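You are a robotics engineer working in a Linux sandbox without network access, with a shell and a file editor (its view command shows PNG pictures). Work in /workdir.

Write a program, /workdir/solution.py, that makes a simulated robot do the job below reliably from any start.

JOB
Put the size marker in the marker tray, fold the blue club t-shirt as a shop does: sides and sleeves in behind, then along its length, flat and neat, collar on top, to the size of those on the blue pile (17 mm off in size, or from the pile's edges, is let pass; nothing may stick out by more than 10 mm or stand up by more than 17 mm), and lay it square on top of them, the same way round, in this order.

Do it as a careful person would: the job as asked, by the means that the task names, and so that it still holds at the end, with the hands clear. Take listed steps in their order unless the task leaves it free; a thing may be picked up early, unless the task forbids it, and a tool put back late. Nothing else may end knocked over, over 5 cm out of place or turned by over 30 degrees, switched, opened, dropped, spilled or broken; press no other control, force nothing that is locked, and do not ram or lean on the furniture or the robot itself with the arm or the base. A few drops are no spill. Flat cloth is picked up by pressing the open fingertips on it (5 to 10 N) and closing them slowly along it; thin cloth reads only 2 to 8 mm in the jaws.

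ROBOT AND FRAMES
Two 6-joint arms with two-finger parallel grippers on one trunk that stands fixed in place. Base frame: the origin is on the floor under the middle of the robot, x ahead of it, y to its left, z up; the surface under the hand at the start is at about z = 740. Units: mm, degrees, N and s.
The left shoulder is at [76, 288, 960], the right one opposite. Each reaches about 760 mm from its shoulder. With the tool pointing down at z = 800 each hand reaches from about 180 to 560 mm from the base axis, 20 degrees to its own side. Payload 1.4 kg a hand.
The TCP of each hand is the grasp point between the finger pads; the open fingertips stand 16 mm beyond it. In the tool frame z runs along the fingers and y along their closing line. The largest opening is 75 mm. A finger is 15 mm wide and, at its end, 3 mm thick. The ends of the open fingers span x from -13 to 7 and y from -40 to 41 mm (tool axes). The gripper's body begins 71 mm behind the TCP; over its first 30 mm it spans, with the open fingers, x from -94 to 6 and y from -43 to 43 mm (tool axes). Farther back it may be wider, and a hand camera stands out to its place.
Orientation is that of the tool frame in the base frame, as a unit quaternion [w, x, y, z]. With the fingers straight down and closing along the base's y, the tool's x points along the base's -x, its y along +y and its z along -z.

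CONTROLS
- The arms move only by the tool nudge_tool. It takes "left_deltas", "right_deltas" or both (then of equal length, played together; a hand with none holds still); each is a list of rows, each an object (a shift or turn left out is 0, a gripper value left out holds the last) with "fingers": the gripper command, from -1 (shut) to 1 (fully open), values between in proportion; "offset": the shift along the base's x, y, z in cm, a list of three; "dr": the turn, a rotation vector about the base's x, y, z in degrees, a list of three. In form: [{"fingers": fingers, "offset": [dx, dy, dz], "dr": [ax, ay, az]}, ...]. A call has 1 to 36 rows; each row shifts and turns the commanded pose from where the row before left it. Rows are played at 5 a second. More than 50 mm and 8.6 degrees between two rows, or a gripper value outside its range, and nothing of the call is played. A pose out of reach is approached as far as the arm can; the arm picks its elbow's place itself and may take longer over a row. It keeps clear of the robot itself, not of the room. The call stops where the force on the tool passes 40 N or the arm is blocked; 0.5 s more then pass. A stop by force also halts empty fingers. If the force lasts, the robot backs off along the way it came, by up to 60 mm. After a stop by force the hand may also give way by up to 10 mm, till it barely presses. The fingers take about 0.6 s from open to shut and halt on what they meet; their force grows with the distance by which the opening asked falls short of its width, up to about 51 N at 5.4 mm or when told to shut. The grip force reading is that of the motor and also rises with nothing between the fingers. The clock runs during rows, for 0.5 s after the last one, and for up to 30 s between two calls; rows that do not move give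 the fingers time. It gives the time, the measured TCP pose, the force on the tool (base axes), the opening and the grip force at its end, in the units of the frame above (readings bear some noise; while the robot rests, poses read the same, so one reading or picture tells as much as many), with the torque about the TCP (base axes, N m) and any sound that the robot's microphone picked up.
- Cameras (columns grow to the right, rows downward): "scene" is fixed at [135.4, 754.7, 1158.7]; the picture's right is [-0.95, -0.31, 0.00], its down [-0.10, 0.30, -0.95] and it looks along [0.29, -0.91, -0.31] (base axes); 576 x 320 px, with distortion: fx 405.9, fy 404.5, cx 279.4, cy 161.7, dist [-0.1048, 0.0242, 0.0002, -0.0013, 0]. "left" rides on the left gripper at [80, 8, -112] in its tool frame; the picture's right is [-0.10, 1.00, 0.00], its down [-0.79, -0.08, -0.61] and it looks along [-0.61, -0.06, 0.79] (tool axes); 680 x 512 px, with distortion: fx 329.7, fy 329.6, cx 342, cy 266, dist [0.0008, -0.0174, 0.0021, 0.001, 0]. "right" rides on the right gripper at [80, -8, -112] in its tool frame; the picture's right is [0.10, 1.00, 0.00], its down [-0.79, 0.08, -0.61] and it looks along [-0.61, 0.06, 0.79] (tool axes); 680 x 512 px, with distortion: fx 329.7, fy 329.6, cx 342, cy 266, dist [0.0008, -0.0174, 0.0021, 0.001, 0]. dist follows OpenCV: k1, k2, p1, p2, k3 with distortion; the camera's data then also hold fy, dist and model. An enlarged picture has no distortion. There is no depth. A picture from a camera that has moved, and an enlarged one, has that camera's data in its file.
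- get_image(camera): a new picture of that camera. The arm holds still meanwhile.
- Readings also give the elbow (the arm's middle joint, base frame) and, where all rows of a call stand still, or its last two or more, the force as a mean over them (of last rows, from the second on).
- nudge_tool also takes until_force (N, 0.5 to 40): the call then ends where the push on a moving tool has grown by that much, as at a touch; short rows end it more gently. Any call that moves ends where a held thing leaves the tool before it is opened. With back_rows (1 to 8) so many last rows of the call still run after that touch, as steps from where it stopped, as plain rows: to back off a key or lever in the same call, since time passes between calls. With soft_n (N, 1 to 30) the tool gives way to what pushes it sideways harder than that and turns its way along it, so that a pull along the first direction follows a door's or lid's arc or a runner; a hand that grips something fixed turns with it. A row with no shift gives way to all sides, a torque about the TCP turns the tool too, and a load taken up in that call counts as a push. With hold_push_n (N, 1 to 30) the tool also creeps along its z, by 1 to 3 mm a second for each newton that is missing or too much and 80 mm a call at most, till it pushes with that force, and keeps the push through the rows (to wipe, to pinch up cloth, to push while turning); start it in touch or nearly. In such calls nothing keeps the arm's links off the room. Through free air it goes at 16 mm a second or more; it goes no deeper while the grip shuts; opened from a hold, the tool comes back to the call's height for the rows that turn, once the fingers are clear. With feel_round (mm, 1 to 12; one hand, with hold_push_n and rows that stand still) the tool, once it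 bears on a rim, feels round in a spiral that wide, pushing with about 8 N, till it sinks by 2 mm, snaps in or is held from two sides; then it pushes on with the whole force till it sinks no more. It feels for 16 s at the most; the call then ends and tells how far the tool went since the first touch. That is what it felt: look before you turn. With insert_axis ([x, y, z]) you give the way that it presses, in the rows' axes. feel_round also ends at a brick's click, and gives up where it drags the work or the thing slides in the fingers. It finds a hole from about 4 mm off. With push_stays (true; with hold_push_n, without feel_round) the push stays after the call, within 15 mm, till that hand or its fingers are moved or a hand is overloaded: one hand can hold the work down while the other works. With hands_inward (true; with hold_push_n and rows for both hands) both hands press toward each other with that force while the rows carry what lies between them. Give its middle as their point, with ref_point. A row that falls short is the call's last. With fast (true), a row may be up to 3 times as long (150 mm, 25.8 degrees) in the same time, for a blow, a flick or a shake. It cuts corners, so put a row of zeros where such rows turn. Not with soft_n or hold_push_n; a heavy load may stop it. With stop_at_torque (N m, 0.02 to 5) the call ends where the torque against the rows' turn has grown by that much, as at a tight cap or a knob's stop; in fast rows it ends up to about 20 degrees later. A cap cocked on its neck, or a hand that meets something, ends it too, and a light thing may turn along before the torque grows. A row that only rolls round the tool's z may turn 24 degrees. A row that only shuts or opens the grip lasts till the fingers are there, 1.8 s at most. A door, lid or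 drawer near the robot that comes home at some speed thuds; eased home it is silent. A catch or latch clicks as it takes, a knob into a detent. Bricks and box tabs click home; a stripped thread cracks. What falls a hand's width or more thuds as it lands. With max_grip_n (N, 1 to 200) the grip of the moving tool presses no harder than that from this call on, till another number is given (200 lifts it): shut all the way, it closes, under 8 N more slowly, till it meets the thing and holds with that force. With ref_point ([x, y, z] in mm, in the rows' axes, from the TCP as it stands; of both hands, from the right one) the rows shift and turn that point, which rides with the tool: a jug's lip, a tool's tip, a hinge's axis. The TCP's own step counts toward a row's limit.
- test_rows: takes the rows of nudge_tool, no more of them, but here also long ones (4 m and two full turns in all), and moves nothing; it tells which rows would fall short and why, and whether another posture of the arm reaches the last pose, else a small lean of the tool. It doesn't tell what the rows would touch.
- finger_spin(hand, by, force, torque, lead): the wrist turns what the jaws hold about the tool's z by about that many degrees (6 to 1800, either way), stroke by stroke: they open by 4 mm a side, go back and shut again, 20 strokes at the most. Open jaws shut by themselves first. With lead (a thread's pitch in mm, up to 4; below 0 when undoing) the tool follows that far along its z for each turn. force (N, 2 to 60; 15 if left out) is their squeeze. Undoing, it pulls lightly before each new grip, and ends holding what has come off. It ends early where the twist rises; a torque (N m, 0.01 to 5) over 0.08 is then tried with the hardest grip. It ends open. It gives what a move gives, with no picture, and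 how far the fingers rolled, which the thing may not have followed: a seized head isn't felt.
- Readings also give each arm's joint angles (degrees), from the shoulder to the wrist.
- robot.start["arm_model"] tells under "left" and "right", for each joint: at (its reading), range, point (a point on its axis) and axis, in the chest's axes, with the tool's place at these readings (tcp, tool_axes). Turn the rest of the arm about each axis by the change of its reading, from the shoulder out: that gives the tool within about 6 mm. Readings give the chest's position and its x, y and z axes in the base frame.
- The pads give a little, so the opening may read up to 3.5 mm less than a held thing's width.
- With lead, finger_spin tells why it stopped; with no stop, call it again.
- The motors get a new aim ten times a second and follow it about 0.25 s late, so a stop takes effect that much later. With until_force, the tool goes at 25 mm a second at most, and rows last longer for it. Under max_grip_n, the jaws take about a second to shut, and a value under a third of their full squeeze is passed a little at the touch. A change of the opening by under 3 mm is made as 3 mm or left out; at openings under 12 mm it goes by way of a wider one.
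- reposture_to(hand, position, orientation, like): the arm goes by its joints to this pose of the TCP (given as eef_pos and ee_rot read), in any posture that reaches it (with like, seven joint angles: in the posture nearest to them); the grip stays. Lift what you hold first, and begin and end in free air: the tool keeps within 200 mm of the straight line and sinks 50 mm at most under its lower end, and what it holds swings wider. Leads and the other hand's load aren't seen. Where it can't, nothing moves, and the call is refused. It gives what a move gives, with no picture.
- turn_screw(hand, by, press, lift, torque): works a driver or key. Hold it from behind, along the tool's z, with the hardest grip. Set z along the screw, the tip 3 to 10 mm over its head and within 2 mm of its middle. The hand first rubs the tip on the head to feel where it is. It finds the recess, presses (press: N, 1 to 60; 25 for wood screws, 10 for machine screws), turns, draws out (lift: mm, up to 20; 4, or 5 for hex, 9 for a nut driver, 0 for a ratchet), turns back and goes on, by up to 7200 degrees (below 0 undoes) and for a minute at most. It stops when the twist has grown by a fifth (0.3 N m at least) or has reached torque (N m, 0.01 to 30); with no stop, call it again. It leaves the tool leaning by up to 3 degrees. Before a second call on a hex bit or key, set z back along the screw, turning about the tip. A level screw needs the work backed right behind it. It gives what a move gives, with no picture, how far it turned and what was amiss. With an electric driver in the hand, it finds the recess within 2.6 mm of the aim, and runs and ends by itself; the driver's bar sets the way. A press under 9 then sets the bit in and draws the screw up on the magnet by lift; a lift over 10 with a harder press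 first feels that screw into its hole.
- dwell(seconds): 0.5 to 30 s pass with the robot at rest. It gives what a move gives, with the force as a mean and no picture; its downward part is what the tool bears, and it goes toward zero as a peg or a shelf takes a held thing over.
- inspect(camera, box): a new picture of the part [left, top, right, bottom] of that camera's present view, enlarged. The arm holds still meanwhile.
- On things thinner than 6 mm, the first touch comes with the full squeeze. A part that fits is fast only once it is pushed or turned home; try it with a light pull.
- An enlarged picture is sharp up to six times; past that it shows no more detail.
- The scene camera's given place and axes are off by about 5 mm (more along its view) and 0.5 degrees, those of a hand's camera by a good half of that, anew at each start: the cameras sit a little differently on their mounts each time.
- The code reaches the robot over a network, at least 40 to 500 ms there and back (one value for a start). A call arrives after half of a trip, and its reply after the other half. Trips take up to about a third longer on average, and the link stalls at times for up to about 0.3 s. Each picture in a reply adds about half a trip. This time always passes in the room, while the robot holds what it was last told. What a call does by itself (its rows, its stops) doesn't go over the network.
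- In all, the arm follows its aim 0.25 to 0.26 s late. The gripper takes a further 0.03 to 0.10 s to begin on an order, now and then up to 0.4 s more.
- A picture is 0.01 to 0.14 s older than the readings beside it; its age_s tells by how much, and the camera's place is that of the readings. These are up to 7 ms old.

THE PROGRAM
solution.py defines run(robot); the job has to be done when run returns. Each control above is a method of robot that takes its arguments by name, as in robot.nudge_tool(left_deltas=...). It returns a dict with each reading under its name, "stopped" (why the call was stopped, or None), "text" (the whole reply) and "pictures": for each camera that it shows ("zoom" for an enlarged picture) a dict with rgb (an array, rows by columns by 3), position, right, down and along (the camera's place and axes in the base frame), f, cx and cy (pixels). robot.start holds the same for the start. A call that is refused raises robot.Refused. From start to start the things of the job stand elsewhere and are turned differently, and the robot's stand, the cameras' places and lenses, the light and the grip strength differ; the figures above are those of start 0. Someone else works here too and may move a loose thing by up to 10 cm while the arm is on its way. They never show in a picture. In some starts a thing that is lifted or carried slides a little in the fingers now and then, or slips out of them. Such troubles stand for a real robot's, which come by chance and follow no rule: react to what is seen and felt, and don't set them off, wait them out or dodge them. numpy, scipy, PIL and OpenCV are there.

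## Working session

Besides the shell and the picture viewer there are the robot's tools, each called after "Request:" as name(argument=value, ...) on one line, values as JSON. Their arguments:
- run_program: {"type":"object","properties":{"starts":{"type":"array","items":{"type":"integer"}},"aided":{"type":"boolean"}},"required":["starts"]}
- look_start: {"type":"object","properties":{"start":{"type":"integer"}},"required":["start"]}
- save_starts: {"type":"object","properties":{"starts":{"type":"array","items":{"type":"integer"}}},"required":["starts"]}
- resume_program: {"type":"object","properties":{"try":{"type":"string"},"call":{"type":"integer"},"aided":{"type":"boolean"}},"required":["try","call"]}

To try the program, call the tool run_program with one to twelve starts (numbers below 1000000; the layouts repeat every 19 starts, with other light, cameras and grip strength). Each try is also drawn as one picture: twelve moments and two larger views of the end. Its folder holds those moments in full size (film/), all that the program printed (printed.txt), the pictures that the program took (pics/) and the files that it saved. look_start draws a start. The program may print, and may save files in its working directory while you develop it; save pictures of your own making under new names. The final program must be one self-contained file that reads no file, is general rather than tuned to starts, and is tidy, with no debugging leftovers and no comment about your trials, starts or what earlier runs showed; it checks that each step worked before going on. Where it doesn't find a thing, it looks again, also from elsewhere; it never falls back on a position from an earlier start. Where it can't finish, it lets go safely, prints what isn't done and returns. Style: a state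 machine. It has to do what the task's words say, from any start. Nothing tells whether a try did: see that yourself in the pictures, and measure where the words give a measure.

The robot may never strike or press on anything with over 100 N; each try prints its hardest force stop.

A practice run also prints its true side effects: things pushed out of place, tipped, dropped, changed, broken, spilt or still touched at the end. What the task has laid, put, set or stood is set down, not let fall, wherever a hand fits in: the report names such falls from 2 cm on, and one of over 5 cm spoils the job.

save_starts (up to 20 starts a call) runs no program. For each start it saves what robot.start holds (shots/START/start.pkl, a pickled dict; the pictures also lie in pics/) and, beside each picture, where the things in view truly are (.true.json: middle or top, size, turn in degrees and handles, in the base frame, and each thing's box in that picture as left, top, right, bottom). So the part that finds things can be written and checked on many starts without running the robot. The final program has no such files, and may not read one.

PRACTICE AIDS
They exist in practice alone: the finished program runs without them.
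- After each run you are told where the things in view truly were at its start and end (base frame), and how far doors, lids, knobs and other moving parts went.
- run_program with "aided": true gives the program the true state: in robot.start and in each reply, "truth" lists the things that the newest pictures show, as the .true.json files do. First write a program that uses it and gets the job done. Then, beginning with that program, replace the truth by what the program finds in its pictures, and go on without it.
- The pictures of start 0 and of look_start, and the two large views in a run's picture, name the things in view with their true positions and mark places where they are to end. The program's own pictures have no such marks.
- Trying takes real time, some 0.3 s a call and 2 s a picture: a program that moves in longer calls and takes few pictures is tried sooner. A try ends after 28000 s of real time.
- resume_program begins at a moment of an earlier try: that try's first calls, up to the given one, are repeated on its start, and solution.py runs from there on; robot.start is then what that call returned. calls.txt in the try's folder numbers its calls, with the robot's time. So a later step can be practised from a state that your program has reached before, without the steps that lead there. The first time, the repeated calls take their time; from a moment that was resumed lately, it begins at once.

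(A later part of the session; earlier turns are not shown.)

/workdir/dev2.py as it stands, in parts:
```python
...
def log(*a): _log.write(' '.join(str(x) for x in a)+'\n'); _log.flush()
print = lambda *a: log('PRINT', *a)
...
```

Request:
run_program(starts=[171,173,176,178,179,180,181,184,185,186,188,196], aided=true)

```text
start 171: the program ran to its end; ended at 366 s after 175 calls; force stops 0; side effects: none; picture: runs/059_start171/film.png
truly, at the start (base frame, mm): size marker middle [284.0, -279.0, 812.0], turned -88.0 degrees; tray top [555.0, -275.0, 744.0], turned -90.0 degrees; blue club t-shirt middle [505.0, 131.0, 742.0], its own corners (two of the hem, then the upper outer ends) [[273.0, 297.0, 742.0], [274.0, -36.0, 742.0], [621.0, -121.0, 743.0], [619.0, 384.0, 743.0]], the middle of its top edge [708.0, 132.0, 742.0], 100% lying open; folded club t-shirt middle [330.0, -278.0, 792.0], turned -88.0 degrees; folded club t-shirt middle [337.0, -271.0, 771.0], turned -87.0 degrees; folded club t-shirt middle [331.0, -279.0, 750.0], turned -90.0 degrees; marker tray middle [555.0, -275.0, 748.0], turned -90.0 degrees
truly, at the end (base frame, mm): size marker middle [558.0, -278.0, 754.0], turned 1.0 degrees; tray top [555.0, -275.0, 744.0], turned -90.0 degrees; blue club t-shirt middle [315.0, -287.0, 816.0], its own corners (two of the hem, then the upper outer ends) [[405.0, -229.0, 809.0], [404.0, -319.0, 809.0], [354.0, -224.0, 820.0], [379.0, -263.0, 807.0]], the middle of its top edge [432.0, -303.0, 804.0], 28% lying open; folded club t-shirt middle [326.0, -285.0, 792.0], turned -89.0 degrees; folded club t-shirt middle [333.0, -281.0, 771.0], turned -88.0 degrees; folded club t-shirt middle [329.0, -281.0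, 750.0], turned -88.0 degrees; marker tray middle [555.0, -275.0, 748.0], turned -90.0 degrees

start 173: the program ran to its end; ended at 348 s after 170 calls; force stops 0; side effects: none; picture: runs/059_start173/film.png
truly, at the start (base frame, mm): size marker middle [253.0, -257.0, 812.0], turned -92.0 degrees; tray top [505.0, -275.0, 744.0], turned -90.0 degrees; blue club t-shirt middle [412.0, 132.0, 742.0], its own corners (two of the hem, then the upper outer ends) [[180.0, 298.0, 742.0], [181.0, -35.0, 742.0], [528.0, -120.0, 743.0], [526.0, 385.0, 743.0]], the middle of its top edge [615.0, 133.0, 742.0], 100% lying open; folded club t-shirt middle [299.0, -260.0, 792.0], turned -92.0 degrees; folded club t-shirt middle [304.0, -256.0, 771.0], turned -91.0 degrees; folded club t-shirt middle [298.0, -264.0, 750.0], turned -94.0 degrees; marker tray middle [505.0, -275.0, 748.0], turned -90.0 degrees
truly, at the end (base frame, mm): size marker middle [508.0, -279.0, 754.0], turned 180.0 degrees; tray top [505.0, -275.0, 744.0], turned -90.0 degrees; blue club t-shirt middle [291.0, -267.0, 816.0], its own corners (two of the hem, then the upper outer ends) [[384.0, -226.0, 807.0], [370.0, -290.0, 819.0], [343.0, -215.0, 817.0], [350.0, -259.0, 808.0]], the middle of its top edge [413.0, -280.0, 804.0], 29% lying open; folded club t-shirt middle [304.0, -267.0, 792.0], turned -92.0 degrees; folded club t-shirt middle [309.0, -265.0, 771.0], turned -91.0 degrees; folded club t-shirt middle [303.0, -265.0, 750.0], turned -93.0 degrees; marker tray middle [505.0, -275.0, 748.0], turned -90.0 degrees

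start 176: the program ran to its end; ended at 346 s after 172 calls; force stops 0; side effects: none; picture: runs/059_start176/film.png
truly, at the start (base frame, mm): size marker middle [255.0, -299.0, 812.0], turned -87.0 degrees; tray top [505.0, -275.0, 744.0], turned -90.0 degrees; blue club t-shirt middle [429.0, 168.0, 742.0], its own corners (two of the hem, then the upper outer ends) [[202.0, 340.0, 742.0], [194.0, 7.0, 742.0], [538.0, -87.0, 743.0], [550.0, 417.0, 743.0]], the middle of its top edge [632.0, 163.0, 742.0], 100% lying open; folded club t-shirt middle [300.0, -297.0, 792.0], turned -87.0 degrees; folded club t-shirt middle [307.0, -289.0, 771.0], turned -86.0 degrees; folded club t-shirt middle [302.0, -297.0, 750.0], turned -88.0 degrees; marker tray middle [505.0, -275.0, 748.0], turned -90.0 degrees
truly, at the end (base frame, mm): size marker middle [506.0, -280.0, 754.0], turned 0.0 degrees; tray top [505.0, -275.0, 744.0], turned -90.0 degrees; blue club t-shirt middle [309.0, -309.0, 817.0], its own corners (two of the hem, then the upper outer ends) [[394.0, -264.0, 812.0], [395.0, -310.0, 819.0], [348.0, -254.0, 819.0], [366.0, -284.0, 808.0]], the middle of its top edge [427.0, -320.0, 804.0], 28% lying open; folded club t-shirt middle [322.0, -307.0, 792.0], turned -86.0 degrees; folded club t-shirt middle [329.0, -300.0, 771.0], turned -85.0 degrees; folded club t-shirt middle [324.0, -300.0, 750.0], turned -86.0 degrees; marker tray middle [505.0, -275.0, 748.0], turned -90.0 degrees

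start 178: the program ran to its end; ended at 348 s after 157 calls; force stops 0; side effects: none; picture: runs/059_start178/film.png
truly, at the start (base frame, mm): size marker middle [295.0, -206.0, 812.0], turned -95.0 degrees; tray top [555.0, -325.0, 744.0], turned -90.0 degrees; blue club t-shirt middle [477.0, 132.0, 742.0], its own corners (two of the hem, then the upper outer ends) [[234.0, 281.0, 742.0], [259.0, -51.0, 742.0], [610.0, -111.0, 743.0], [573.0, 393.0, 743.0]], the middle of its top edge [679.0, 148.0, 742.0], 100% lying open; folded club t-shirt middle [340.0, -211.0, 792.0], turned -95.0 degrees; folded club t-shirt middle [346.0, -209.0, 771.0], turned -94.0 degrees; folded club t-shirt middle [340.0, -217.0, 750.0], turned -96.0 degrees; marker tray middle [555.0, -325.0, 748.0], turned -90.0 degrees
truly, at the end (base frame, mm): size marker middle [559.0, -327.0, 754.0], turned -179.0 degrees; tray top [555.0, -325.0, 744.0], turned -90.0 degrees; blue club t-shirt middle [324.0, -208.0, 816.0], its own corners (two of the hem, then the upper outer ends) [[419.0, -127.0, 805.0], [403.0, -251.0, 807.0], [375.0, -151.0, 820.0], [388.0, -208.0, 808.0]], the middle of its top edge [442.0, -239.0, 804.0], 29% lying open; folded club t-shirt middle [342.0, -211.0, 792.0], turned -95.0 degrees; folded club t-shirt middle [347.0, -209.0, 771.0], turned -94.0 degrees; folded club t-shirt middle [341.0, -217.0, 750.0], turned -96.0 degrees; marker tray middle [555.0, -325.0, 748.0], turned -90.0 degrees

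start 179: the program ran to its end; ended at 520 s after 201 calls; force stops 0; side effects: none; picture: runs/059_start179/film.png
truly, at the start (base frame, mm): size marker middle [279.0, -558.0, 812.0], turned -90.0 degrees; tray top [555.0, -525.0, 744.0], turned -90.0 degrees; blue club t-shirt middle [437.0, -112.0, 742.0], its own corners (two of the hem, then the upper outer ends) [[184.0, 19.0, 742.0], [232.0, -310.0, 742.0], [587.0, -345.0, 743.0], [514.0, 154.0, 743.0]], the middle of its top edge [638.0, -83.0, 742.0], 100% lying open; folded club t-shirt middle [324.0, -560.0, 792.0], turned -90.0 degrees; folded club t-shirt middle [332.0, -554.0, 771.0], turned -89.0 degrees; folded club t-shirt middle [324.0, -562.0, 750.0], turned -92.0 degrees
truly, at the end (base frame, mm): size marker middle [558.0, -528.0, 754.0], turned 0.0 degrees; tray top [555.0, -525.0, 744.0], turned -90.0 degrees; blue club t-shirt middle [303.0, -554.0, 815.0], its own corners (two of the hem, then the upper outer ends) [[394.0, -508.0, 809.0], [391.0, -583.0, 814.0], [353.0, -502.0, 818.0], [364.0, -537.0, 807.0]], the middle of its top edge [421.0, -565.0, 804.0], 29% lying open; folded club t-shirt middle [312.0, -551.0, 792.0], turned -89.0 degrees; folded club t-shirt middle [319.0, -550.0, 771.0], turned -89.0 degrees; folded club t-shirt middle [314.0, -550.0, 750.0], turned -89.0 degrees

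start 180: the program ran to its end; ended at 390 s after 158 calls; force stops 0; side effects: none; picture: runs/059_start180/film.png
truly, at the start (base frame, mm): size marker middle [297.0, -262.0, 812.0], turned -86.0 degrees; tray top [555.0, -325.0, 744.0], turned -90.0 degrees; blue club t-shirt middle [500.0, 104.0, 742.0], its own corners (two of the hem, then the upper outer ends) [[292.0, 299.0, 742.0], [249.0, -31.0, 742.0], [581.0, -161.0, 743.0], [647.0, 339.0, 743.0]], the middle of its top edge [701.0, 78.0, 742.0], 100% lying open; folded club t-shirt middle [342.0, -259.0, 792.0], turned -85.0 degrees; folded club t-shirt middle [349.0, -250.0, 771.0], turned -84.0 degrees; folded club t-shirt middle [344.0, -258.0, 750.0], turned -87.0 degrees; marker tray middle [555.0, -325.0, 748.0], turned -90.0 degrees
truly, at the end (base frame, mm): size marker middle [559.0, -327.0, 754.0], turned 1.0 degrees; tray top [555.0, -325.0, 744.0], turned -90.0 degrees; blue club t-shirt middle [329.0, -260.0, 817.0], its own corners (two of the hem, then the upper outer ends) [[416.0, -221.0, 809.0], [424.0, -292.0, 811.0], [368.0, -196.0, 822.0], [390.0, -247.0, 808.0]], the middle of its top edge [445.0, -253.0, 804.0], 27% lying open; folded club t-shirt middle [343.0, -259.0, 792.0], turned -85.0 degrees; folded club t-shirt middle [350.0, -250.0, 771.0], turned -84.0 degrees; folded club t-shirt middle [345.0, -258.0, 750.0], turned -87.0 degrees; marker tray middle [555.0, -325.0, 748.0], turned -90.0 degrees

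start 181: the program ran to its end; ended at 368 s after 169 calls; force stops 0; side effects: none; picture: runs/059_start181/film.png
truly, at the start (base frame, mm): size marker middle [303.0, -291.0, 812.0], turned -96.0 degrees; tray top [555.0, -325.0, 744.0], turned -90.0 degrees; blue club t-shirt middle [466.0, 71.0, 742.0], its own corners (two of the hem, then the upper outer ends) [[220.0, 215.0, 742.0], [252.0, -116.0, 742.0], [604.0, -169.0, 743.0], [556.0, 334.0, 743.0]], the middle of its top edge [668.0, 91.0, 742.0], 100% lying open; folded club t-shirt middle [348.0, -297.0, 792.0], turned -96.0 degrees; folded club t-shirt middle [354.0, -296.0, 771.0], turned -95.0 degrees; folded club t-shirt middle [347.0, -304.0, 750.0], turned -98.0 degrees; marker tray middle [555.0, -325.0, 748.0], turned -90.0 degrees
truly, at the end (base frame, mm): size marker middle [557.0, -328.0, 754.0], turned 0.0 degrees; tray top [555.0, -325.0, 744.0], turned -90.0 degrees; blue club t-shirt middle [325.0, -293.0, 816.0], its own corners (two of the hem, then the upper outer ends) [[420.0, -241.0, 810.0], [413.0, -331.0, 815.0], [379.0, -239.0, 819.0], [389.0, -299.0, 808.0]], the middle of its top edge [440.0, -328.0, 804.0], 29% lying open; folded club t-shirt middle [340.0, -301.0, 792.0], turned -98.0 degrees; folded club t-shirt middle [346.0, -305.0, 771.0], turned -96.0 degrees; folded club t-shirt middle [340.0, -306.0, 750.0], turned -98.0 degrees; marker tray middle [555.0, -325.0, 748.0], turned -90.0 degrees

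start 184: the program ran to its end; ended at 336 s after 171 calls; force stops 0; side effects: none; picture: runs/059_start184/film.png
truly, at the start (base frame, mm): size marker middle [251.0, -256.0, 812.0], turned -90.0 degrees; tray top [505.0, -325.0, 744.0], turned -90.0 degrees; blue club t-shirt middle [451.0, 65.0, 742.0], its own corners (two of the hem, then the upper outer ends) [[208.0, 215.0, 742.0], [232.0, -117.0, 742.0], [583.0, -178.0, 743.0], [548.0, 325.0, 743.0]], the middle of its top edge [653.0, 80.0, 742.0], 100% lying open; folded club t-shirt middle [296.0, -257.0, 792.0], turned -90.0 degrees; folded club t-shirt middle [304.0, -251.0, 771.0], turned -89.0 degrees; folded club t-shirt middle [296.0, -260.0, 750.0], turned -91.0 degrees; marker tray middle [505.0, -325.0, 748.0], turned -90.0 degrees
truly, at the end (base frame, mm): size marker middle [513.0, -327.0, 754.0], turned 180.0 degrees; tray top [505.0, -325.0, 744.0], turned -90.0 degrees; blue club t-shirt middle [288.0, -254.0, 817.0], its own corners (two of the hem, then the upper outer ends) [[368.0, -218.0, 811.0], [387.0, -289.0, 818.0], [333.0, -206.0, 822.0], [359.0, -238.0, 811.0]], the middle of its top edge [406.0, -280.0, 811.0], 27% lying open; folded club t-shirt middle [304.0, -257.0, 792.0], turned -88.0 degrees; folded club t-shirt middle [309.0, -250.0, 771.0], turned -88.0 degrees; folded club t-shirt middle [300.0, -259.0, 750.0], turned -91.0 degrees; marker tray middle [505.0, -325.0, 748.0], turned -90.0 degrees

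start 185: the program ran to its end; ended at 440 s after 185 calls; force stops 0; side effects: none; picture: runs/059_start185/film.png
truly, at the start (base frame, mm): size marker middle [348.0, -388.0, 812.0], turned -96.0 degrees; tray top [605.0, -375.0, 744.0], turned -90.0 degrees; blue club t-shirt middle [530.0, 53.0, 742.0], its own corners (two of the hem, then the upper outer ends) [[273.0, 177.0, 742.0], [331.0, -151.0, 742.0], [686.0, -176.0, 743.0], [600.0, 321.0, 743.0]], the middle of its top edge [730.0, 88.0, 742.0], 100% lying open; folded club t-shirt middle [393.0, -393.0, 792.0], turned -96.0 degrees; folded club t-shirt middle [399.0, -393.0, 771.0], turned -95.0 degrees; folded club t-shirt middle [393.0, -400.0, 750.0], turned -97.0 degrees; marker tray middle [605.0, -375.0, 748.0], turned -90.0 degrees
truly, at the end (base frame, mm): size marker middle [609.0, -374.0, 754.0], turned 1.0 degrees; tray top [605.0, -375.0, 744.0], turned -90.0 degrees; blue club t-shirt middle [354.0, -394.0, 816.0], its own corners (two of the hem, then the upper outer ends) [[453.0, -353.0, 812.0], [436.0, -428.0, 820.0], [407.0, -359.0, 816.0], [418.0, -385.0, 808.0]], the middle of its top edge [469.0, -419.0, 804.0], 29% lying open; folded club t-shirt middle [371.0, -394.0, 792.0], turned -96.0 degrees; folded club t-shirt middle [377.0, -398.0, 771.0], turned -95.0 degrees; folded club t-shirt middle [372.0, -397.0, 750.0], turned -96.0 degrees

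start 186: the program ran to its end; ended at 371 s after 189 calls; force stops 0; side effects: none; picture: runs/059_start186/film.png
truly, at the start (base frame, mm): size marker middle [282.0, -316.0, 812.0], turned -88.0 degrees; tray top [555.0, -325.0, 744.0], turned -90.0 degrees; blue club t-shirt middle [506.0, 99.0, 742.0], its own corners (two of the hem, then the upper outer ends) [[246.0, 216.0, 742.0], [313.0, -110.0, 742.0], [669.0, -125.0, 743.0], [568.0, 369.0, 743.0]], the middle of its top edge [705.0, 140.0, 742.0], 100% lying open; folded club t-shirt middle [327.0, -315.0, 792.0], turned -88.0 degrees; folded club t-shirt middle [335.0, -307.0, 771.0], turned -86.0 degrees; folded club t-shirt middle [329.0, -316.0, 750.0], turned -89.0 degrees; marker tray middle [555.0, -325.0, 748.0], turned -90.0 degrees
truly, at the end (base frame, mm): size marker middle [560.0, -325.0, 754.0], turned -1.0 degrees; tray top [555.0, -325.0, 744.0], turned -90.0 degrees; blue club t-shirt middle [304.0, -324.0, 817.0], its own corners (two of the hem, then the upper outer ends) [[395.0, -287.0, 809.0], [396.0, -338.0, 814.0], [341.0, -306.0, 819.0], [329.0, -290.0, 821.0]], the middle of its top edge [421.0, -339.0, 804.0], 26% lying open; folded club t-shirt middle [321.0, -322.0, 792.0], turned -87.0 degrees; folded club t-shirt middle [328.0, -316.0, 771.0], turned -86.0 degrees; folded club t-shirt middle [323.0, -318.0, 750.0], turned -88.0 degrees; marker tray middle [555.0, -325.0, 748.0], turned -90.0 degrees

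start 188: the program ran to its end; ended at 361 s after 160 calls; force stops 0; side effects: none; picture: runs/059_start188/film.png
truly, at the start (base frame, mm): size marker middle [289.0, -290.0, 812.0], turned -82.0 degrees; tray top [555.0, -325.0, 744.0], turned -90.0 degrees; blue club t-shirt middle [470.0, 109.0, 742.0], its own corners (two of the hem, then the upper outer ends) [[211.0, 228.0, 742.0], [274.0, -98.0, 742.0], [631.0, -117.0, 743.0], [534.0, 378.0, 743.0]], the middle of its top edge [669.0, 148.0, 742.0], 100% lying open; folded club t-shirt middle [334.0, -285.0, 792.0], turned -82.0 degrees; folded club t-shirt middle [340.0, -274.0, 771.0], turned -81.0 degrees; folded club t-shirt middle [336.0, -282.0, 750.0], turned -84.0 degrees; marker tray middle [555.0, -325.0, 748.0], turned -90.0 degrees
truly, at the end (base frame, mm): size marker middle [556.0, -325.0, 754.0], turned 0.0 degrees; tray top [555.0, -325.0, 744.0], turned -90.0 degrees; blue club t-shirt middle [317.0, -286.0, 818.0], its own corners (two of the hem, then the upper outer ends) [[407.0, -242.0, 816.0], [416.0, -302.0, 812.0], [347.0, -215.0, 831.0], [381.0, -265.0, 812.0]], the middle of its top edge [429.0, -291.0, 804.0], 26% lying open; folded club t-shirt middle [334.0, -285.0, 792.0], turned -82.0 degrees; folded club t-shirt middle [340.0, -274.0, 771.0], turned -81.0 degrees; folded club t-shirt middle [336.0, -282.0, 750.0], turned -84.0 degrees; marker tray middle [555.0, -325.0, 748.0], turned -90.0 degrees

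start 196: the program ran to its end; ended at 401 s after 197 calls; force stops 0; side effects: none; picture: runs/059_start196/film.png
truly, at the start (base frame, mm): size marker middle [256.0, -283.0, 812.0], turned -97.0 degrees; tray top [505.0, -275.0, 744.0], turned -90.0 degrees; blue club t-shirt middle [464.0, 171.0, 742.0], its own corners (two of the hem, then the upper outer ends) [[187.0, 241.0, 742.0], [309.0, -69.0, 742.0], [663.0, -22.0, 743.0], [478.0, 448.0, 743.0]], the middle of its top edge [653.0, 245.0, 742.0], 100% lying open; folded club t-shirt middle [301.0, -289.0, 792.0], turned -97.0 degrees; folded club t-shirt middle [307.0, -290.0, 771.0], turned -96.0 degrees; folded club t-shirt middle [301.0, -297.0, 750.0], turned -98.0 degrees; marker tray middle [505.0, -275.0, 748.0], turned -90.0 degrees
truly, at the end (base frame, mm): size marker middle [511.0, -277.0, 754.0], turned -177.0 degrees; tray top [505.0, -275.0, 744.0], turned -90.0 degrees; blue club t-shirt middle [294.0, -293.0, 817.0], its own corners (two of the hem, then the upper outer ends) [[389.0, -254.0, 810.0], [375.0, -326.0, 808.0], [345.0, -255.0, 819.0], [356.0, -283.0, 808.0]], the middle of its top edge [412.0, -319.0, 804.0], 28% lying open; folded club t-shirt middle [308.0, -296.0, 792.0], turned -98.0 degrees; folded club t-shirt middle [313.0, -299.0, 771.0], turned -97.0 degrees; folded club t-shirt middle [308.0, -299.0, 750.0], turned -98.0 degrees; marker tray middle [505.0, -275.0, 748.0], turned -90.0 degrees
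```

```bash
cd /workdir; for d in runs/059_start*; do echo ${d#*start} $(grep -h 'TIPS laid' $d/log.txt | sed 's/.*neck/neck/') $(grep -h -E 'OVERHANG|PRINT|CRASH' $d/log.txt | tr '\n' ' '| cut -c1-150); done; cat res2.py; python3 res2.py 059
```

```text
171 neck [105, -17] top 837.0 mid 816.0 corners [99, -97, 101, 81, -106, 85, -107, -81] OVERHANG 4 0.66 PRINT Done.
173 neck [108, -9] top 837.0 mid 816.0 corners [101, 81, -112, 80, -114, -91, 102, -96] OVERHANG 4 0.65 PRINT Done.
176 neck [100, -19] top 840.0 mid 817.0 corners [96, -98, 93, 75, -118, 75, -113, -90] OVERHANG 3 0.63 PRINT Done.
178 neck [101, -18] top 846.0 mid 816.0 corners [91, 92, -104, 88, -109, -91, 94, -98] OVERHANG 11 0.61 PRINT Done.
179 neck [107, -13] top 836.0 mid 815.0 corners [96, 87, -109, 80, -113, -82, 98, -98] OVERHANG 5 0.71 PRINT Done.
180 neck [103, -1] top 838.0 mid 817.0 corners [107, -79, 91, 96, -108, 85, -112, -87] OVERHANG 1 0.67 PRINT Done.
181 neck [103, -14] top 840.0 mid 816.0 corners [85, 101, -117, 85, -110, -85, 97, -93] OVERHANG 8 0.64 PRINT Done.
184 neck [103, -27] top 839.0 mid 817.0 corners [98, -94, 89, 86, -112, 88, -110, -84] OVERHANG 0 0.6 PRINT Done.
185 neck [102, -9] top 839.0 mid 816.0 corners [93, 100, -110, 86, -114, -86, 94, -96] OVERHANG 8 0.58 PRINT Done.
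186 neck [98, -20] top 840.0 mid 817.0 corners [98, -91, 94, 76, -117, 75, -115, -83] PRINT move_marker: the size marker isn't between the fingers OVERHANG 2 0.66 PRINT Done.
188 neck [95, -20] top 840.0 mid 818.0 corners [97, -88, 88, 90, -108, 81, -108, -80] OVERHANG 1 0.67 PRINT Done.
196 neck [107, -6] top 842.0 mid 817.0 corners [95, 93, -111, 82, -103, -89, 106, -83] OVERHANG 4 0.64 PRINT Done.
# res2.py run [starts]: top view and side view of each laid shirt -> tmp/a.png
import sys,glob,re,cv2,numpy as np
run=sys.argv[1]; T=[]
ds=[d for d in glob.glob(f'runs/{run}_start*') if glob.glob(d+'/v6.png') and (len(sys.argv)<3 or d.split('start')[1] in sys.argv[2].split(','))]
kind=lambda d:(re.findall(r'KIND (.*)',open(d+'/log.txt').read()) or [''])[0]
for d in sorted(ds,key=lambda d:(kind(d),int(d.split('start')[1]))):
    a=cv2.imread(d+'/v6.png')[50:516,60:506]; b=cv2.imread(d+'/s6.png'); W=320 if len(ds)>6 or len(ds)==5 else 400
    if len(ds) in (11,12): W=266
    a=cv2.resize(a,(W,int(W*a.shape[0]/a.shape[1])),interpolation=cv2.INTER_AREA); b=cv2.resize(b,(W,int(W*.47)),interpolation=cv2.INTER_AREA)
    cv2.putText(a,d.split('start')[1]+' '+kind(d),(2,12),0,.42,(0,255,0),1); T.append(np.vstack([a,b]))
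n=1600//W; T+=[T[0]*0]*(-len(T)%n)
cv2.imwrite('tmp/a.png',np.vstack([np.hstack(T[i:i+n]) for i in range(0,len(T),n)]))
```

View /workdir/tmp/a.png

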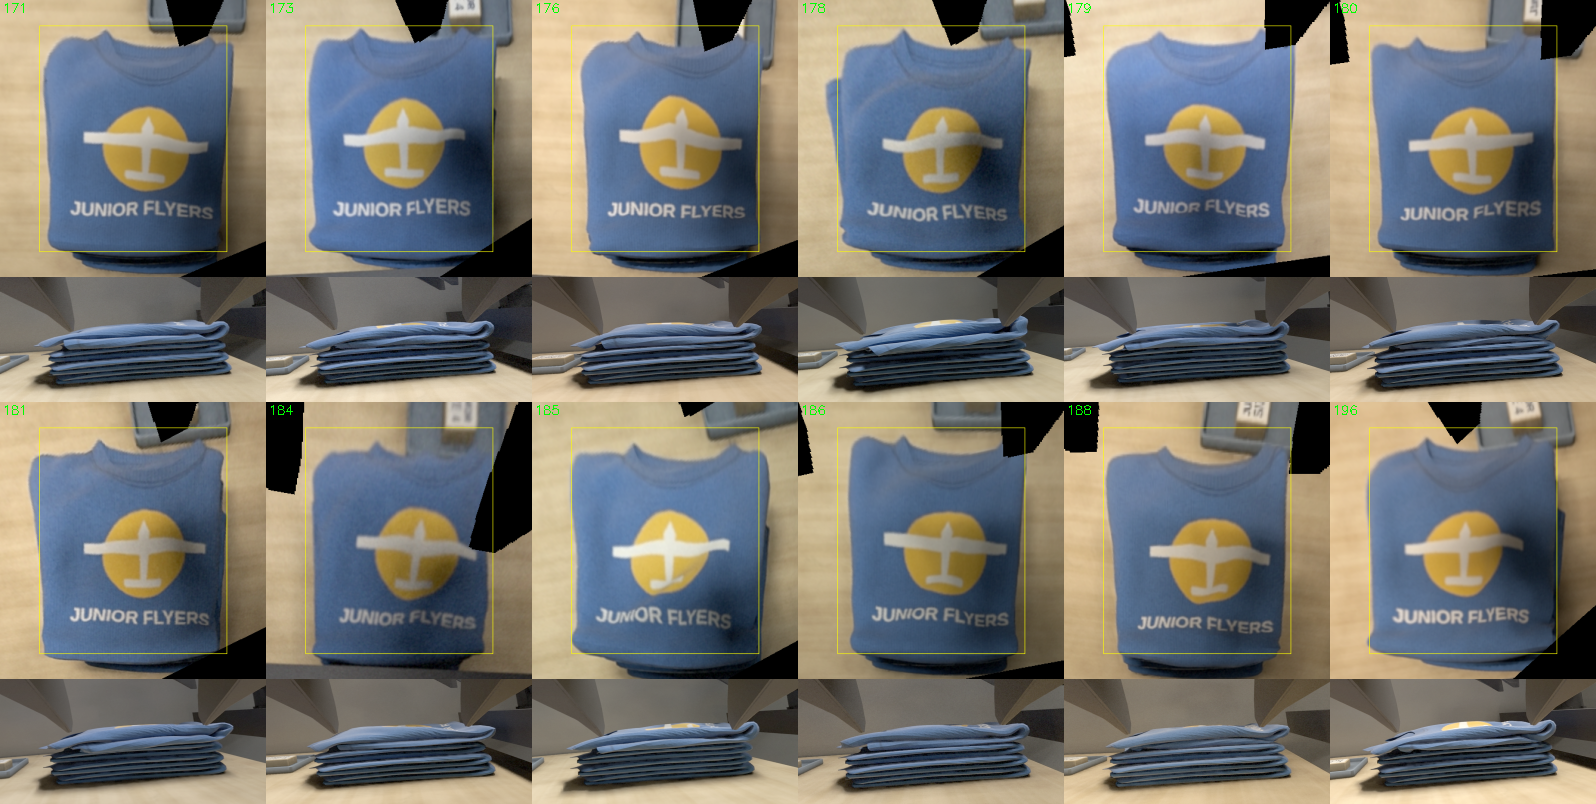

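```bash
cd /workdir; for d in runs/059_start* ; do echo ${d#*start} $(grep -h 'FOUND' $d/log.txt | tail -1 | cut -c9-70) '|' $(grep -h 'PINCH' $d/log.txt | cut -c6- | sed 's/[][(),]//g' | tr '\n' ';') ; done; for d in runs/059_start* ; do echo ${d#*start} $(grep -h 'TIPS m2' $d/log.txt | tail -1| cut -c8-) ' || ' $(grep -h 'TIPS hang' $d/log.txt | head -1 | sed 's/TIPS hang//; s/top.*//') ' || ' $(grep -h 'TIPS laid' $d/log.txt | sed 's/TIPS laid//; s/mid.*//'); done; sed -n '/make_room/,$p' runs/059_start178/log.txt | cut -c1-200 | tail -42
```

```text
171 [475.6 30.3 -0.3] [ 90. 90.2 -87.1 81.3] off [ 5.6 10.3 - | 183 88 186 81 5.2 -211 93 -210 90 5.6; 187 -74 190 -77 3.2 -211 -81 -211 -83 2.8; -23 69 -15 57 7.6 -19 -56 -16 -56 7.2;
173 [468.7 29.1 1.5] [ 88.8 89.8 -88.7 91.2] off [-1.3 9.1 - | 186 81 189 73 3.4 -210 92 -210 89 3.0; 188 -83 190 -86 2.8 -210 -87 -212 -90 3.4; -21 69 -14 54 7.0 -21 -66 -19 -64 7.4;
176 [475.2 27.3 1.5] [ 89.8 90.1 -87.7 83.5] off [ 5.2 7.3 - | 187 85 189 80 3.1 -213 94 -213 91 3.2; 185 -75 187 -80 3.1 -213 -83 -216 -89 2.9; -22 69 -13 53 6.7 -20 -58 -14 -58 7.0;
178 [477.6 34.3 0.4] [ 88.4 93.3 -87.4 83.9] off [ 7.6 14.3 - | 185 86 187 83 3.0 -211 94 -211 93 3.0; 187 -74 188 -77 3.0 -213 -84 -214 -87 3.0; -22 73 -15 58 6.8 -20 -59 -17 -57 6.8;
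179 [476.9 -89.8 -0.2] [ 91.1 83.8 -87.6 86.5] off [ 6.9 -3.6 - | 186 88 186 82 3.1 -210 94 -212 89 3.1; 187 -76 188 -81 3.0 -211 -84 -213 -89 3.2; -23 62 -14 46 7.2 -19 -61 -14 -62 7.7;
180 [478.4 25.3 1.6] [ 87.8 93. -88.5 81.4] off [ 8.4 5.3 - | 186 88 190 83 3.2 -209 94 -209 91 3.0; 188 -74 192 -79 3.0 -212 -83 -213 -87 3.2; -21 73 -11 59 6.4 -21 -56 -20 -57 7.6;
181 [475.1 27.8 3.5] [ 88.3 94.5 -88.5 78.1] off [ 5.1 7.8 - | 186 87 188 83 2.9 -210 92 -211 92 5.0; 185 -75 187 -78 2.9 -211 -84 -213 -87 5.6; -21 74 -15 62 6.9 -21 -53 -21 -53 7.6;
184 [476.3 30.9 2.8] [ 88.4 90.3 -86.8 85.2] off [ 6.3 10.9 - | 186 85 187 81 3.1 -208 94 -206 91 3.1; 184 -70 187 -73 2.9 -213 -74 -214 -78 2.6; -22 70 -19 57 6.0 -20 -60 -17 -60 6.2;
185 [485.9 22.5 6. ] [ 87.3 83.5 -91.4 95.9] off [ 5.4 2.5 - | 187 86 189 83 3.1 -210 92 -211 89 2.9; 188 -77 188 -80 2.9 -210 -86 -209 -90 3.1; -19 64 -15 51 8.2 -23 -69 -21 -70 8.4;
186 [477. 25.4 4.9] [ 88.7 90.2 -89. 74.9] off [ 7. 5.4 - | 186 86 187 79 3.1 -210 92 -211 87 3.1; 185 -73 188 -74 3.1 -213 -77 -214 -80 3.1; -21 70 -17 57 6.3 -21 -49 -16 -50 7.7;
188 [475.6 30.1 3.6] [ 88.1 91.9 -89.6 77.9] off [ 5.6 10.1 - | 185 88 188 85 4.8 -211 94 -212 91 5.6; 186 -70 189 -72 2.7 -213 -75 -214 -75 2.9; -20 72 -15 55 7.0 -22 -52 -17 -52 6.5;
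196 [474. 28.6 0.5] [ 89.9 87.2 -87.9 92.5] off [ 4. 8.6 - | 185 84 187 81 3.3 -211 93 -212 90 2.4; 187 -78 190 -81 3.3 -212 -84 -212 -87 3.3; -22 66 -18 52 7.8 -20 -67 -19 -67 7.2;
171 own [-224, 21, -225, -35, 118, 57, 111, -66] neck [204, 2] top 762.0  ||  own [-19, 46, -3, -27, 10, 44, -36, 10] neck [25, -29]  ||  own [80, 57, 76, -33, 29, 63, 53, 24] neck [105, -17] top 837.0
173 own [-221, 25, -220, -40, 122, 58, 106, -69] neck [208, -4] top 764.0  ||  own [-22, 20, -13, -10, 4, 43, -26, 6] neck [44, -31]  ||  own [77, 44, 65, -20, 36, 54, 45, 10] neck [108, -9] top 837.0
176 own [-224, 23, -225, -42, 115, 54, 106, -65] neck [202, -1] top 761.0  ||  own [-21, 22, -4, -8, 8, 41, -30, 9] neck [50, -37]  ||  own [72, 38, 70, -7, 28, 52, 43, 21] neck [100, -19] top 840.0
178 own [-228, 40, -227, -34, 113, 56, 107, -66] neck [202, -3] top 763.0  ||  own [-17, 59, -36, -32, 12, 44, -37, -1] neck [16, -34]  ||  own [69, 92, 64, -33, 27, 64, 45, 9] neck [101, -18] top 846.0
179 own [-226, 13, -223, -29, 119, 56, 107, -70] neck [203, 0] top 765.0  ||  own [-16, 17, -9, -32, 11, 35, -41, -1] neck [15, -44]  ||  own [82, 45, 76, -31, 42, 52, 52, 16] neck [107, -13] top 836.0
180 own [-225, 32, -229, -26, 115, 60, 104, -64] neck [202, -4] top 763.0  ||  own [-18, 24, 0, -36, 15, 50, -32, -1] neck [32, -18]  ||  own [77, 34, 78, -38, 31, 63, 49, 10] neck [103, -1] top 838.0
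181 own [-221, 39, -224, -23, 114, 58, 107, -58] neck [201, -8] top 763.0  ||  own [-12, 40, -2, -18, 13, 53, -30, 0] neck [28, -32]  ||  own [72, 71, 76, -21, 31, 67, 48, 8] neck [103, -14] top 840.0
184 own [-225, 25, -228, -46, 111, 57, 106, -66] neck [202, -5] top 765.0  ||  own [-27, 27, -13, -29, 21, 45, -18, 6] neck [17, -44]  ||  own [67, 37, 83, -35, 32, 50, 57, 17] neck [103, -27] top 839.0
185 own [-224, 30, -225, -35, 121, 40, 101, -76] neck [203, -15] top 766.0  ||  own [-14, 33, -12, -18, 12, 32, -21, -4] neck [21, -32]  ||  own [81, 56, 72, -22, 35, 44, 49, 19] neck [102, -9] top 839.0
186 own [-224, 26, -230, -11, 104, 19, 94, 36] neck [199, -5] top 767.0  ||  own [-24, 15, -7, -26, 7, 8, 12, 24] neck [29, -35]  ||  own [75, 33, 73, -18, 19, 17, 9, 34] neck [98, -20] top 840.0
188 own [-225, 30, -227, -18, 120, 56, 104, -65] neck [200, -5] top 766.0  ||  own [-23, 21, -15, -22, 20, 51, -30, -1] neck [37, -31]  ||  own [80, 32, 80, -29, 25, 68, 51, 13] neck [95, -20] top 840.0
196 own [-221, 20, -223, -46, 120, 56, 107, -68] neck [205, -2] top 767.0  ||  own [-24, 24, -32, -32, 3, 42, -36, 8] neck [17, -30]  ||  own [75, 55, 72, -18, 33, 48, 47, 22] neck [107, -6] top 842.0
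122 [make_room/park/travel] t=263.7 rt=4  | l [185, 299, 932] F[2, 0, 0] w74.9
123 [make_room/look_from/travel] t=267.5 rt=3  | r [278, -230, 1020] F[-1, 2, 0] w74.5
SEEK pile [ 352.  -212.8   -5. ] [ 0.5 -1.7  0.1] wall 292
PILES seen [1, 1, 0] [6, 4, 1] [1, -5, -1] from home [2, 6]
126 [lay_on_pile/look_from/travel] t=273.8 rt=4  | l [273, 173, 1021] F[0, 0, 0] w74.9 | r [331, -106, 1023] F[0, 0, 1] w74.5
FOUND 5 [477.6  34.3   0.4] [ 88.4  93.3 -87.4  83.9] off [ 7.6 14.3 -5.6]
TIPS m2 own [-228, 40, -227, -34, 113, 56, 107, -66] neck [202, -3] top 763.0
130 [lay_on_pile/travel] t=280.6 rt=5  | l [452, 107, 818] F[0, 0, 1] w63.8 | r [457, -33, 821] F[0, 0, 0] w63.5
131 [lay_on_pile/pinch_up/lower] t=281.9 rt=1  | l [454, 108, 773] F[0, 0, 1] w63.8 | r [460, -25, 774] F[0, 0, 1] w63.5
132 [lay_on_pile/pinch_up/lower] t=283.3 rt=7  | l [458, 103, 746] F[-3, 1, 5] w63.8 | r [459, -22, 745] F[0, -2, 4] w63.5
  lowered [ 2.9 -4.1 -3.6] [ 1.3  2.3 -5. ]
133 [lay_on_pile/pinch/press] t=292.7 rt=100  | l [462, 93, 745] F[0, 2, 10] w6.8 | r [461, -23, 743] F[-3, -2, 11] w6.8
PINCH ([-22, 73], [-15, 58], 6.8) ([-20, -59], [-17, -57], 6.8)
134 [lay_on_pile/carry] t=297.3 rt=40  | l [472, 108, 1011] F[2, -1, 0] w6.8 | r [473, -21, 1016] F[-1, 0, -2] w6.5
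TIPS hang own [-17, 59, -36, -32, 12, 44, -37, -1] neck [16, -34] top 1044.0 mid 935.0 corners [38, 58, -49, 81, -79, -65, 65, -87]
136 [lay_on_pile/carry] t=301.6 rt=33  | l [492, -161, 1030] F[-3, 0, -1] w6.8 | r [480, -289, 1026] F[4, 1, 1] w6.5
TIPS hang own [-21, 56, -26, -23, 11, 55, -32, 9] neck [26, -17] top 1055.0 mid 948.0 corners [42, 73, -45, 89, -71, -56, 71, -78]
138 [lay_on_pile/carry] t=307.2 rt=47  | l [302, -143, 873] F[2, -4, 0] w6.8 | r [290, -270, 879] F[2, 0, 0] w6.5
139 [lay_on_pile/carry] t=309.2 rt=23  | l [263, -140, 827] F[0, 0, 1] w6.5 | r [255, -268, 823] F[1, 1, 2] w6.5
140 [lay_on_pile/release/set_fingers] t=315.2 rt=63  | l [265, -140, 828] F[0, 0, 2] w25.5 | r [256, -268, 824] F[1, 0, 0] w26.6
141 [withdraw] t=317.8 rt=18  | l [266, -140, 920] F[-1, 0, -2] w25.5 | r [256, -269, 918] F[-1, -1, -1] w26.6
TIPS laid own [69, 92, 64, -33, 27, 64, 45, 9] neck [101, -18] top 846.0 mid 816.0 corners [91, 92, -104, 88, -109, -91, 94, -98]
143 [check_laid/park/travel] t=323.8 rt=6  | l [185, 303, 931] F[-1, -1, -2] w74.9
144 [check_laid/look_from/travel] t=328.3 rt=4  | r [243, -227, 1018] F[-1, -1, -1] w74.9
OVERHANG 11 0.61
147 [park/travel] t=332.6 rt=2  | r [185, -300, 927] F[0, 0, 0] w74.9
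148 [look_from/travel] t=337.7 rt=4  | l [370, 5, 847] F[0, 1, 1] w74.9
152 [park/travel] t=344.9 rt=4  | l [186, 296, 929] F[0, 1, -2] w74.9
TIPS end own [69, 90, 64, -35, 28, 63, 46, 7] neck [102, -19] top 846.0 mid 816.0 corners [91, 90, -103, 86, -108, -93, 95, -99]
PILES end [-1, 2, 0] [4, 4, 1] [-1, -4, -1] from home [2, 6]
155 [return_pile/park/travel] t=346.9 rt=1  | r [188, -300, 929] F[-2, 0, -1] w74.9
TIPS last own [69, 90, 64, -35, 28, 63, 46, 7] neck [102, -19] top 846.0 mid 816.0 corners [91, 90, -103, 86, -108, -93, 95, -99]
PILES last [-1, 2, 0] [4, 4, 1] [-1, -4, -1] from home [2, 6]
PRINT Done.
```

```bash
cd /workdir && cat outline.py | head -30; cat > t42.py <<'E'
import glob,re,sys,numpy as np
num=lambda s:[float(x) for x in re.findall(r'-?\d+\.?\d*',s)]
R=[]
for run in sys.argv[1].split(','):
    for d in sorted(glob.glob(f'runs/{run}_start*')):
        try:
            L=open(d+'/log.txt').read().split('\n'); last=lambda k:[l for l in L if k in l][-1]
            F=num(last('FOUND').split('off')[0])[4:]; m=num(last('TIPS m2')[8:]); la=num(last('TIPS laid')); P=num(last('PINCH')); o=num(last('OVERHANG'))[0]
            R.append([int(run),int(d.split('start')[1]),*F,m[1],m[3],m[10]-740,P[2],P[3],P[7],P[8],la[1],la[3],la[9],la[10]-800,o])
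        except Exception as e: pass
R=np.array(R); names='run start a1 w1 a2 w2 hemL hemR stripTop sL tL sR tR laidL laidR neck top over'.split()
print(*names)
for r in R[np.argsort(R[:,6])]: print(*[f'{x:4.0f}' for x in r])
X=np.c_[R,R[:,3]-R[:,10],R[:,5]+R[:,12],R[:,9]-R[:,11],R[:,3]+R[:,5],R[:,13]-R[:,14]]; names+=['insL','insR','skew','W','spread']
for y in ('laidL','laidR','neck','top','over','spread'):
    j=names.index(y); print(y, round(X[:,j].mean(),1), round(X[:,j].std(),1), *[f'{n}:{c:.2f}' for i,n in enumerate(names) if i>1 and i!=j and abs(c:=np.corrcoef(X[:,i],X[:,j])[0,1])>.3])
E
python3 t42.py 037,038,059
```

```text
# outline.py run: the laid shirt's outline in the top picture, in the true pile's frame
import sys,glob,re,pickle
exec(open('main.py').read())
def load(d):
    e=pickle.load(open(d+'/end.pkl','rb')); v=View.__new__(View); v.__dict__.update(e['view'])
    w=View(dict(position=v.centre,right=v.axes[:,0],down=v.axes[:,1],along=v.axes[:,2],f=1,cx=0,cy=0,rgb=v.rgb)); v.red,v.blueness=w.red,w.blueness
    return v,Frame(*e['pile'])
if __name__=='__main__':
  out=[]
  for d in glob.glob(f'runs/{sys.argv[1]}_start*/end.pkl'):
    d=d[:-8]; v,F=load(d); P,N=v.edges(818,830); L=F.local(P); N=N@turn(F.yaw*UP)[:2,:2]
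    def side(s,g):
        m=(abs(L[:,0]-s)<12)&(g*L[:,1]>55)&(g*L[:,1]<140)&(g*N[:,1]>.5); return np.median(L[m,1]) if m.sum()>2 else np.nan
    S=(-90,-45,0,45,75); l=np.array([side(s,1) for s in S]); r=np.array([side(s,-1) for s in S])
    P2,_=v.edges(808,830); L2=F.local(P2); far=L2[(abs(L2[:,1])<110)&(L2[:,0]<135),0].max()
    kind=(re.findall(r'KIND (.*)',open(d+'/log.txt').read()) or [''])[0]; st=re.findall(r'FOUND \d \[[^\]]*\] \[([^\]]*)\]',open(d+'/log.txt').read())[-1].split()
    f=lambda a:' '.join('  .' if np.isnan(x) else f'{x:3.0f}' for x in a)
    out.append(f"{kind[:22]:22} {d.split('start')[1]:>4} strip {float(st[1])+float(st[3]):.0f} L {f(l)} R {f(-r)} W {f(l-r)} far {far:.0f}")
  print('\n'.join(sorted(out)))
run start a1 w1 a2 w2 hemL hemR stripTop sL tL sR tR laidL laidR neck top over
  37  141   92   87  -86   94   11  -51   25  -18   49  -15  -71   50  -50  -17   36    7
  38  160   92   84  -86   93   11  -49   20  -18   46  -16  -70   41  -48  -15   46   15
  59  179   91   84  -88   86   13  -29   25  -14   46  -14  -62   45  -31  -13   36    5
  38  164   90   86  -90   89   16  -51   26  -12   54  -18  -63   54  -27   -1   36    7
  38  177   90   86  -88   87   17  -46   23  -15   53  -18  -63   26  -45   -2   36    7
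  38  152   90   87  -88   93   18  -45   22  -19   52  -17  -68   48  -28  -25   38   15
  38  168   90   90  -87   84   19  -37   22  -14   54  -14  -58   29  -36   -4   36    8
  37  143   90   90  -88   83   20  -33   25  -15   54  -17  -58   49  -18   -9   41    7
  59  196   90   87  -88   92   20  -46   27  -18   52  -19  -67   55  -18   -6   42    4
  38  154   89   88  -88   92   21  -41   27  -11   54  -17  -67   64  -30   -6   39    5
  59  171   90   90  -87   81   21  -35   22  -15   57  -16  -56   57  -33  -17   37    4
  37  145   90   90  -87   88   21  -44   22  -14   54  -15  -62   55  -43   -8   39   16
  37  159   90   92  -89   77   22  -17   23  -15   57  -16  -51   12  -41  -11   39    2
  38  162   89   88  -89   90   23  -40   25  -15   54  -18  -64   50  -49    3   38    8
  59  176   90   90  -88   84   23  -42   21  -13   53  -14  -58   38   -7  -19   40    3
  37  150   88   88  -88   88   25  -40   23  -15   53  -17  -61   26  -54  -26   39    5
  59  184   88   90  -87   85   25  -46   25  -19   57  -17  -60   37  -35  -27   39    0
  59  173   89   90  -89   91   25  -40   24  -14   54  -19  -64   44  -20   -9   37    4
  59  186   89   90  -89   75   26  -11   27  -17   57  -16  -50   33  -18  -20   40    2
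  37  135   89   92  -88   83   26  -33   21  -14   58  -15  -57   26  -42  -16   41    1
  38  158   89   90  -90   93   27  -45   20  -14   56  -18  -69   82  -30  -10   38   13
  37  136   88   91  -88   83   29  -33   21  -15   57  -17  -58   47  -55  -23   38    6
  37  138   88   91  -92   80   30  -26   28  -10   57  -22  -52   30   -3  -11   41    3
  37  137   89   92  -89   84   30  -29   20  -15   60  -17  -57   71  -35  -10   36    6
  59  185   87   84  -91   96   30  -35   26  -15   51  -21  -70   56  -22   -9   39    8
  59  188   88   92  -90   78   30  -18   26  -15   55  -17  -52   32  -29  -20   40    1
  38  166   88   84  -91   84   30  -27   25  -15   50  -20  -60   54  -18  -12   39    1
  38  165   87   90  -89   85   30  -31   22  -14   56  -22  -60   49  -48  -16   40   48
  59  180   88   93  -88   81   32  -26   23  -11   59  -20  -57   34  -38   -1   38    1
  38  157   89   91  -88   77   33  -42   24  -16   58  -18  -52   54  -39  -18   37    4
  37  147   88   94  -90   81   36  -29   22  -13   60  -18  -53   47  -24  -10   39    8
  59  181   88   94  -88   78   39  -23   23  -15   62  -21  -53   71  -21  -14   40    8
  37  134   89   95  -91   84   39  -22   23  -12   60  -16  -55   63  -35  -12   36    9
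  59  178   88   93  -87   84   40  -34   23  -15   58  -17  -57   92  -33  -18   46   11
  38  153   90   97  -88   80   42  -25   23  -15   63  -18  -56   53  -16  -14   37    9
laidL 47.8 16.4 hemL:0.35 W:0.44 spread:0.76
laidR -32.0 12.8 a2:-0.45 stripTop:0.41 skew:0.31 spread:-0.55
neck -12.7 7.2 sL:0.48 skew:0.44
top 38.8 2.4
over 7.5 8.1 stripTop:-0.32 spread:0.39
spread 79.8 19.5 w2:0.35 hemR:-0.32 stripTop:-0.37 tR:-0.35 laidL:0.76 laidR:-0.55 over:0.39 W:0.47
```

```bash
cd /workdir && python3 - <<'E'
import cv2, numpy as np
T=[]
for n in (178,196,176,179):
    b=cv2.imread(f'runs/059_start{n}/s6.png'); h,w=b.shape[:2]; b=b[int(h*.2):int(h*.8),int(w*.05):int(w*.95)]; b=cv2.resize(b,(780,int(780*b.shape[0]/b.shape[1])),interpolation=cv2.INTER_AREA); cv2.putText(b,str(n),(2,14),0,.5,(0,255,0),1); T.append(b)
cv2.imwrite('tmp/a.png',np.vstack([np.hstack(T[:2]),np.hstack(T[2:])]))
E
```

```text
(no output)
```

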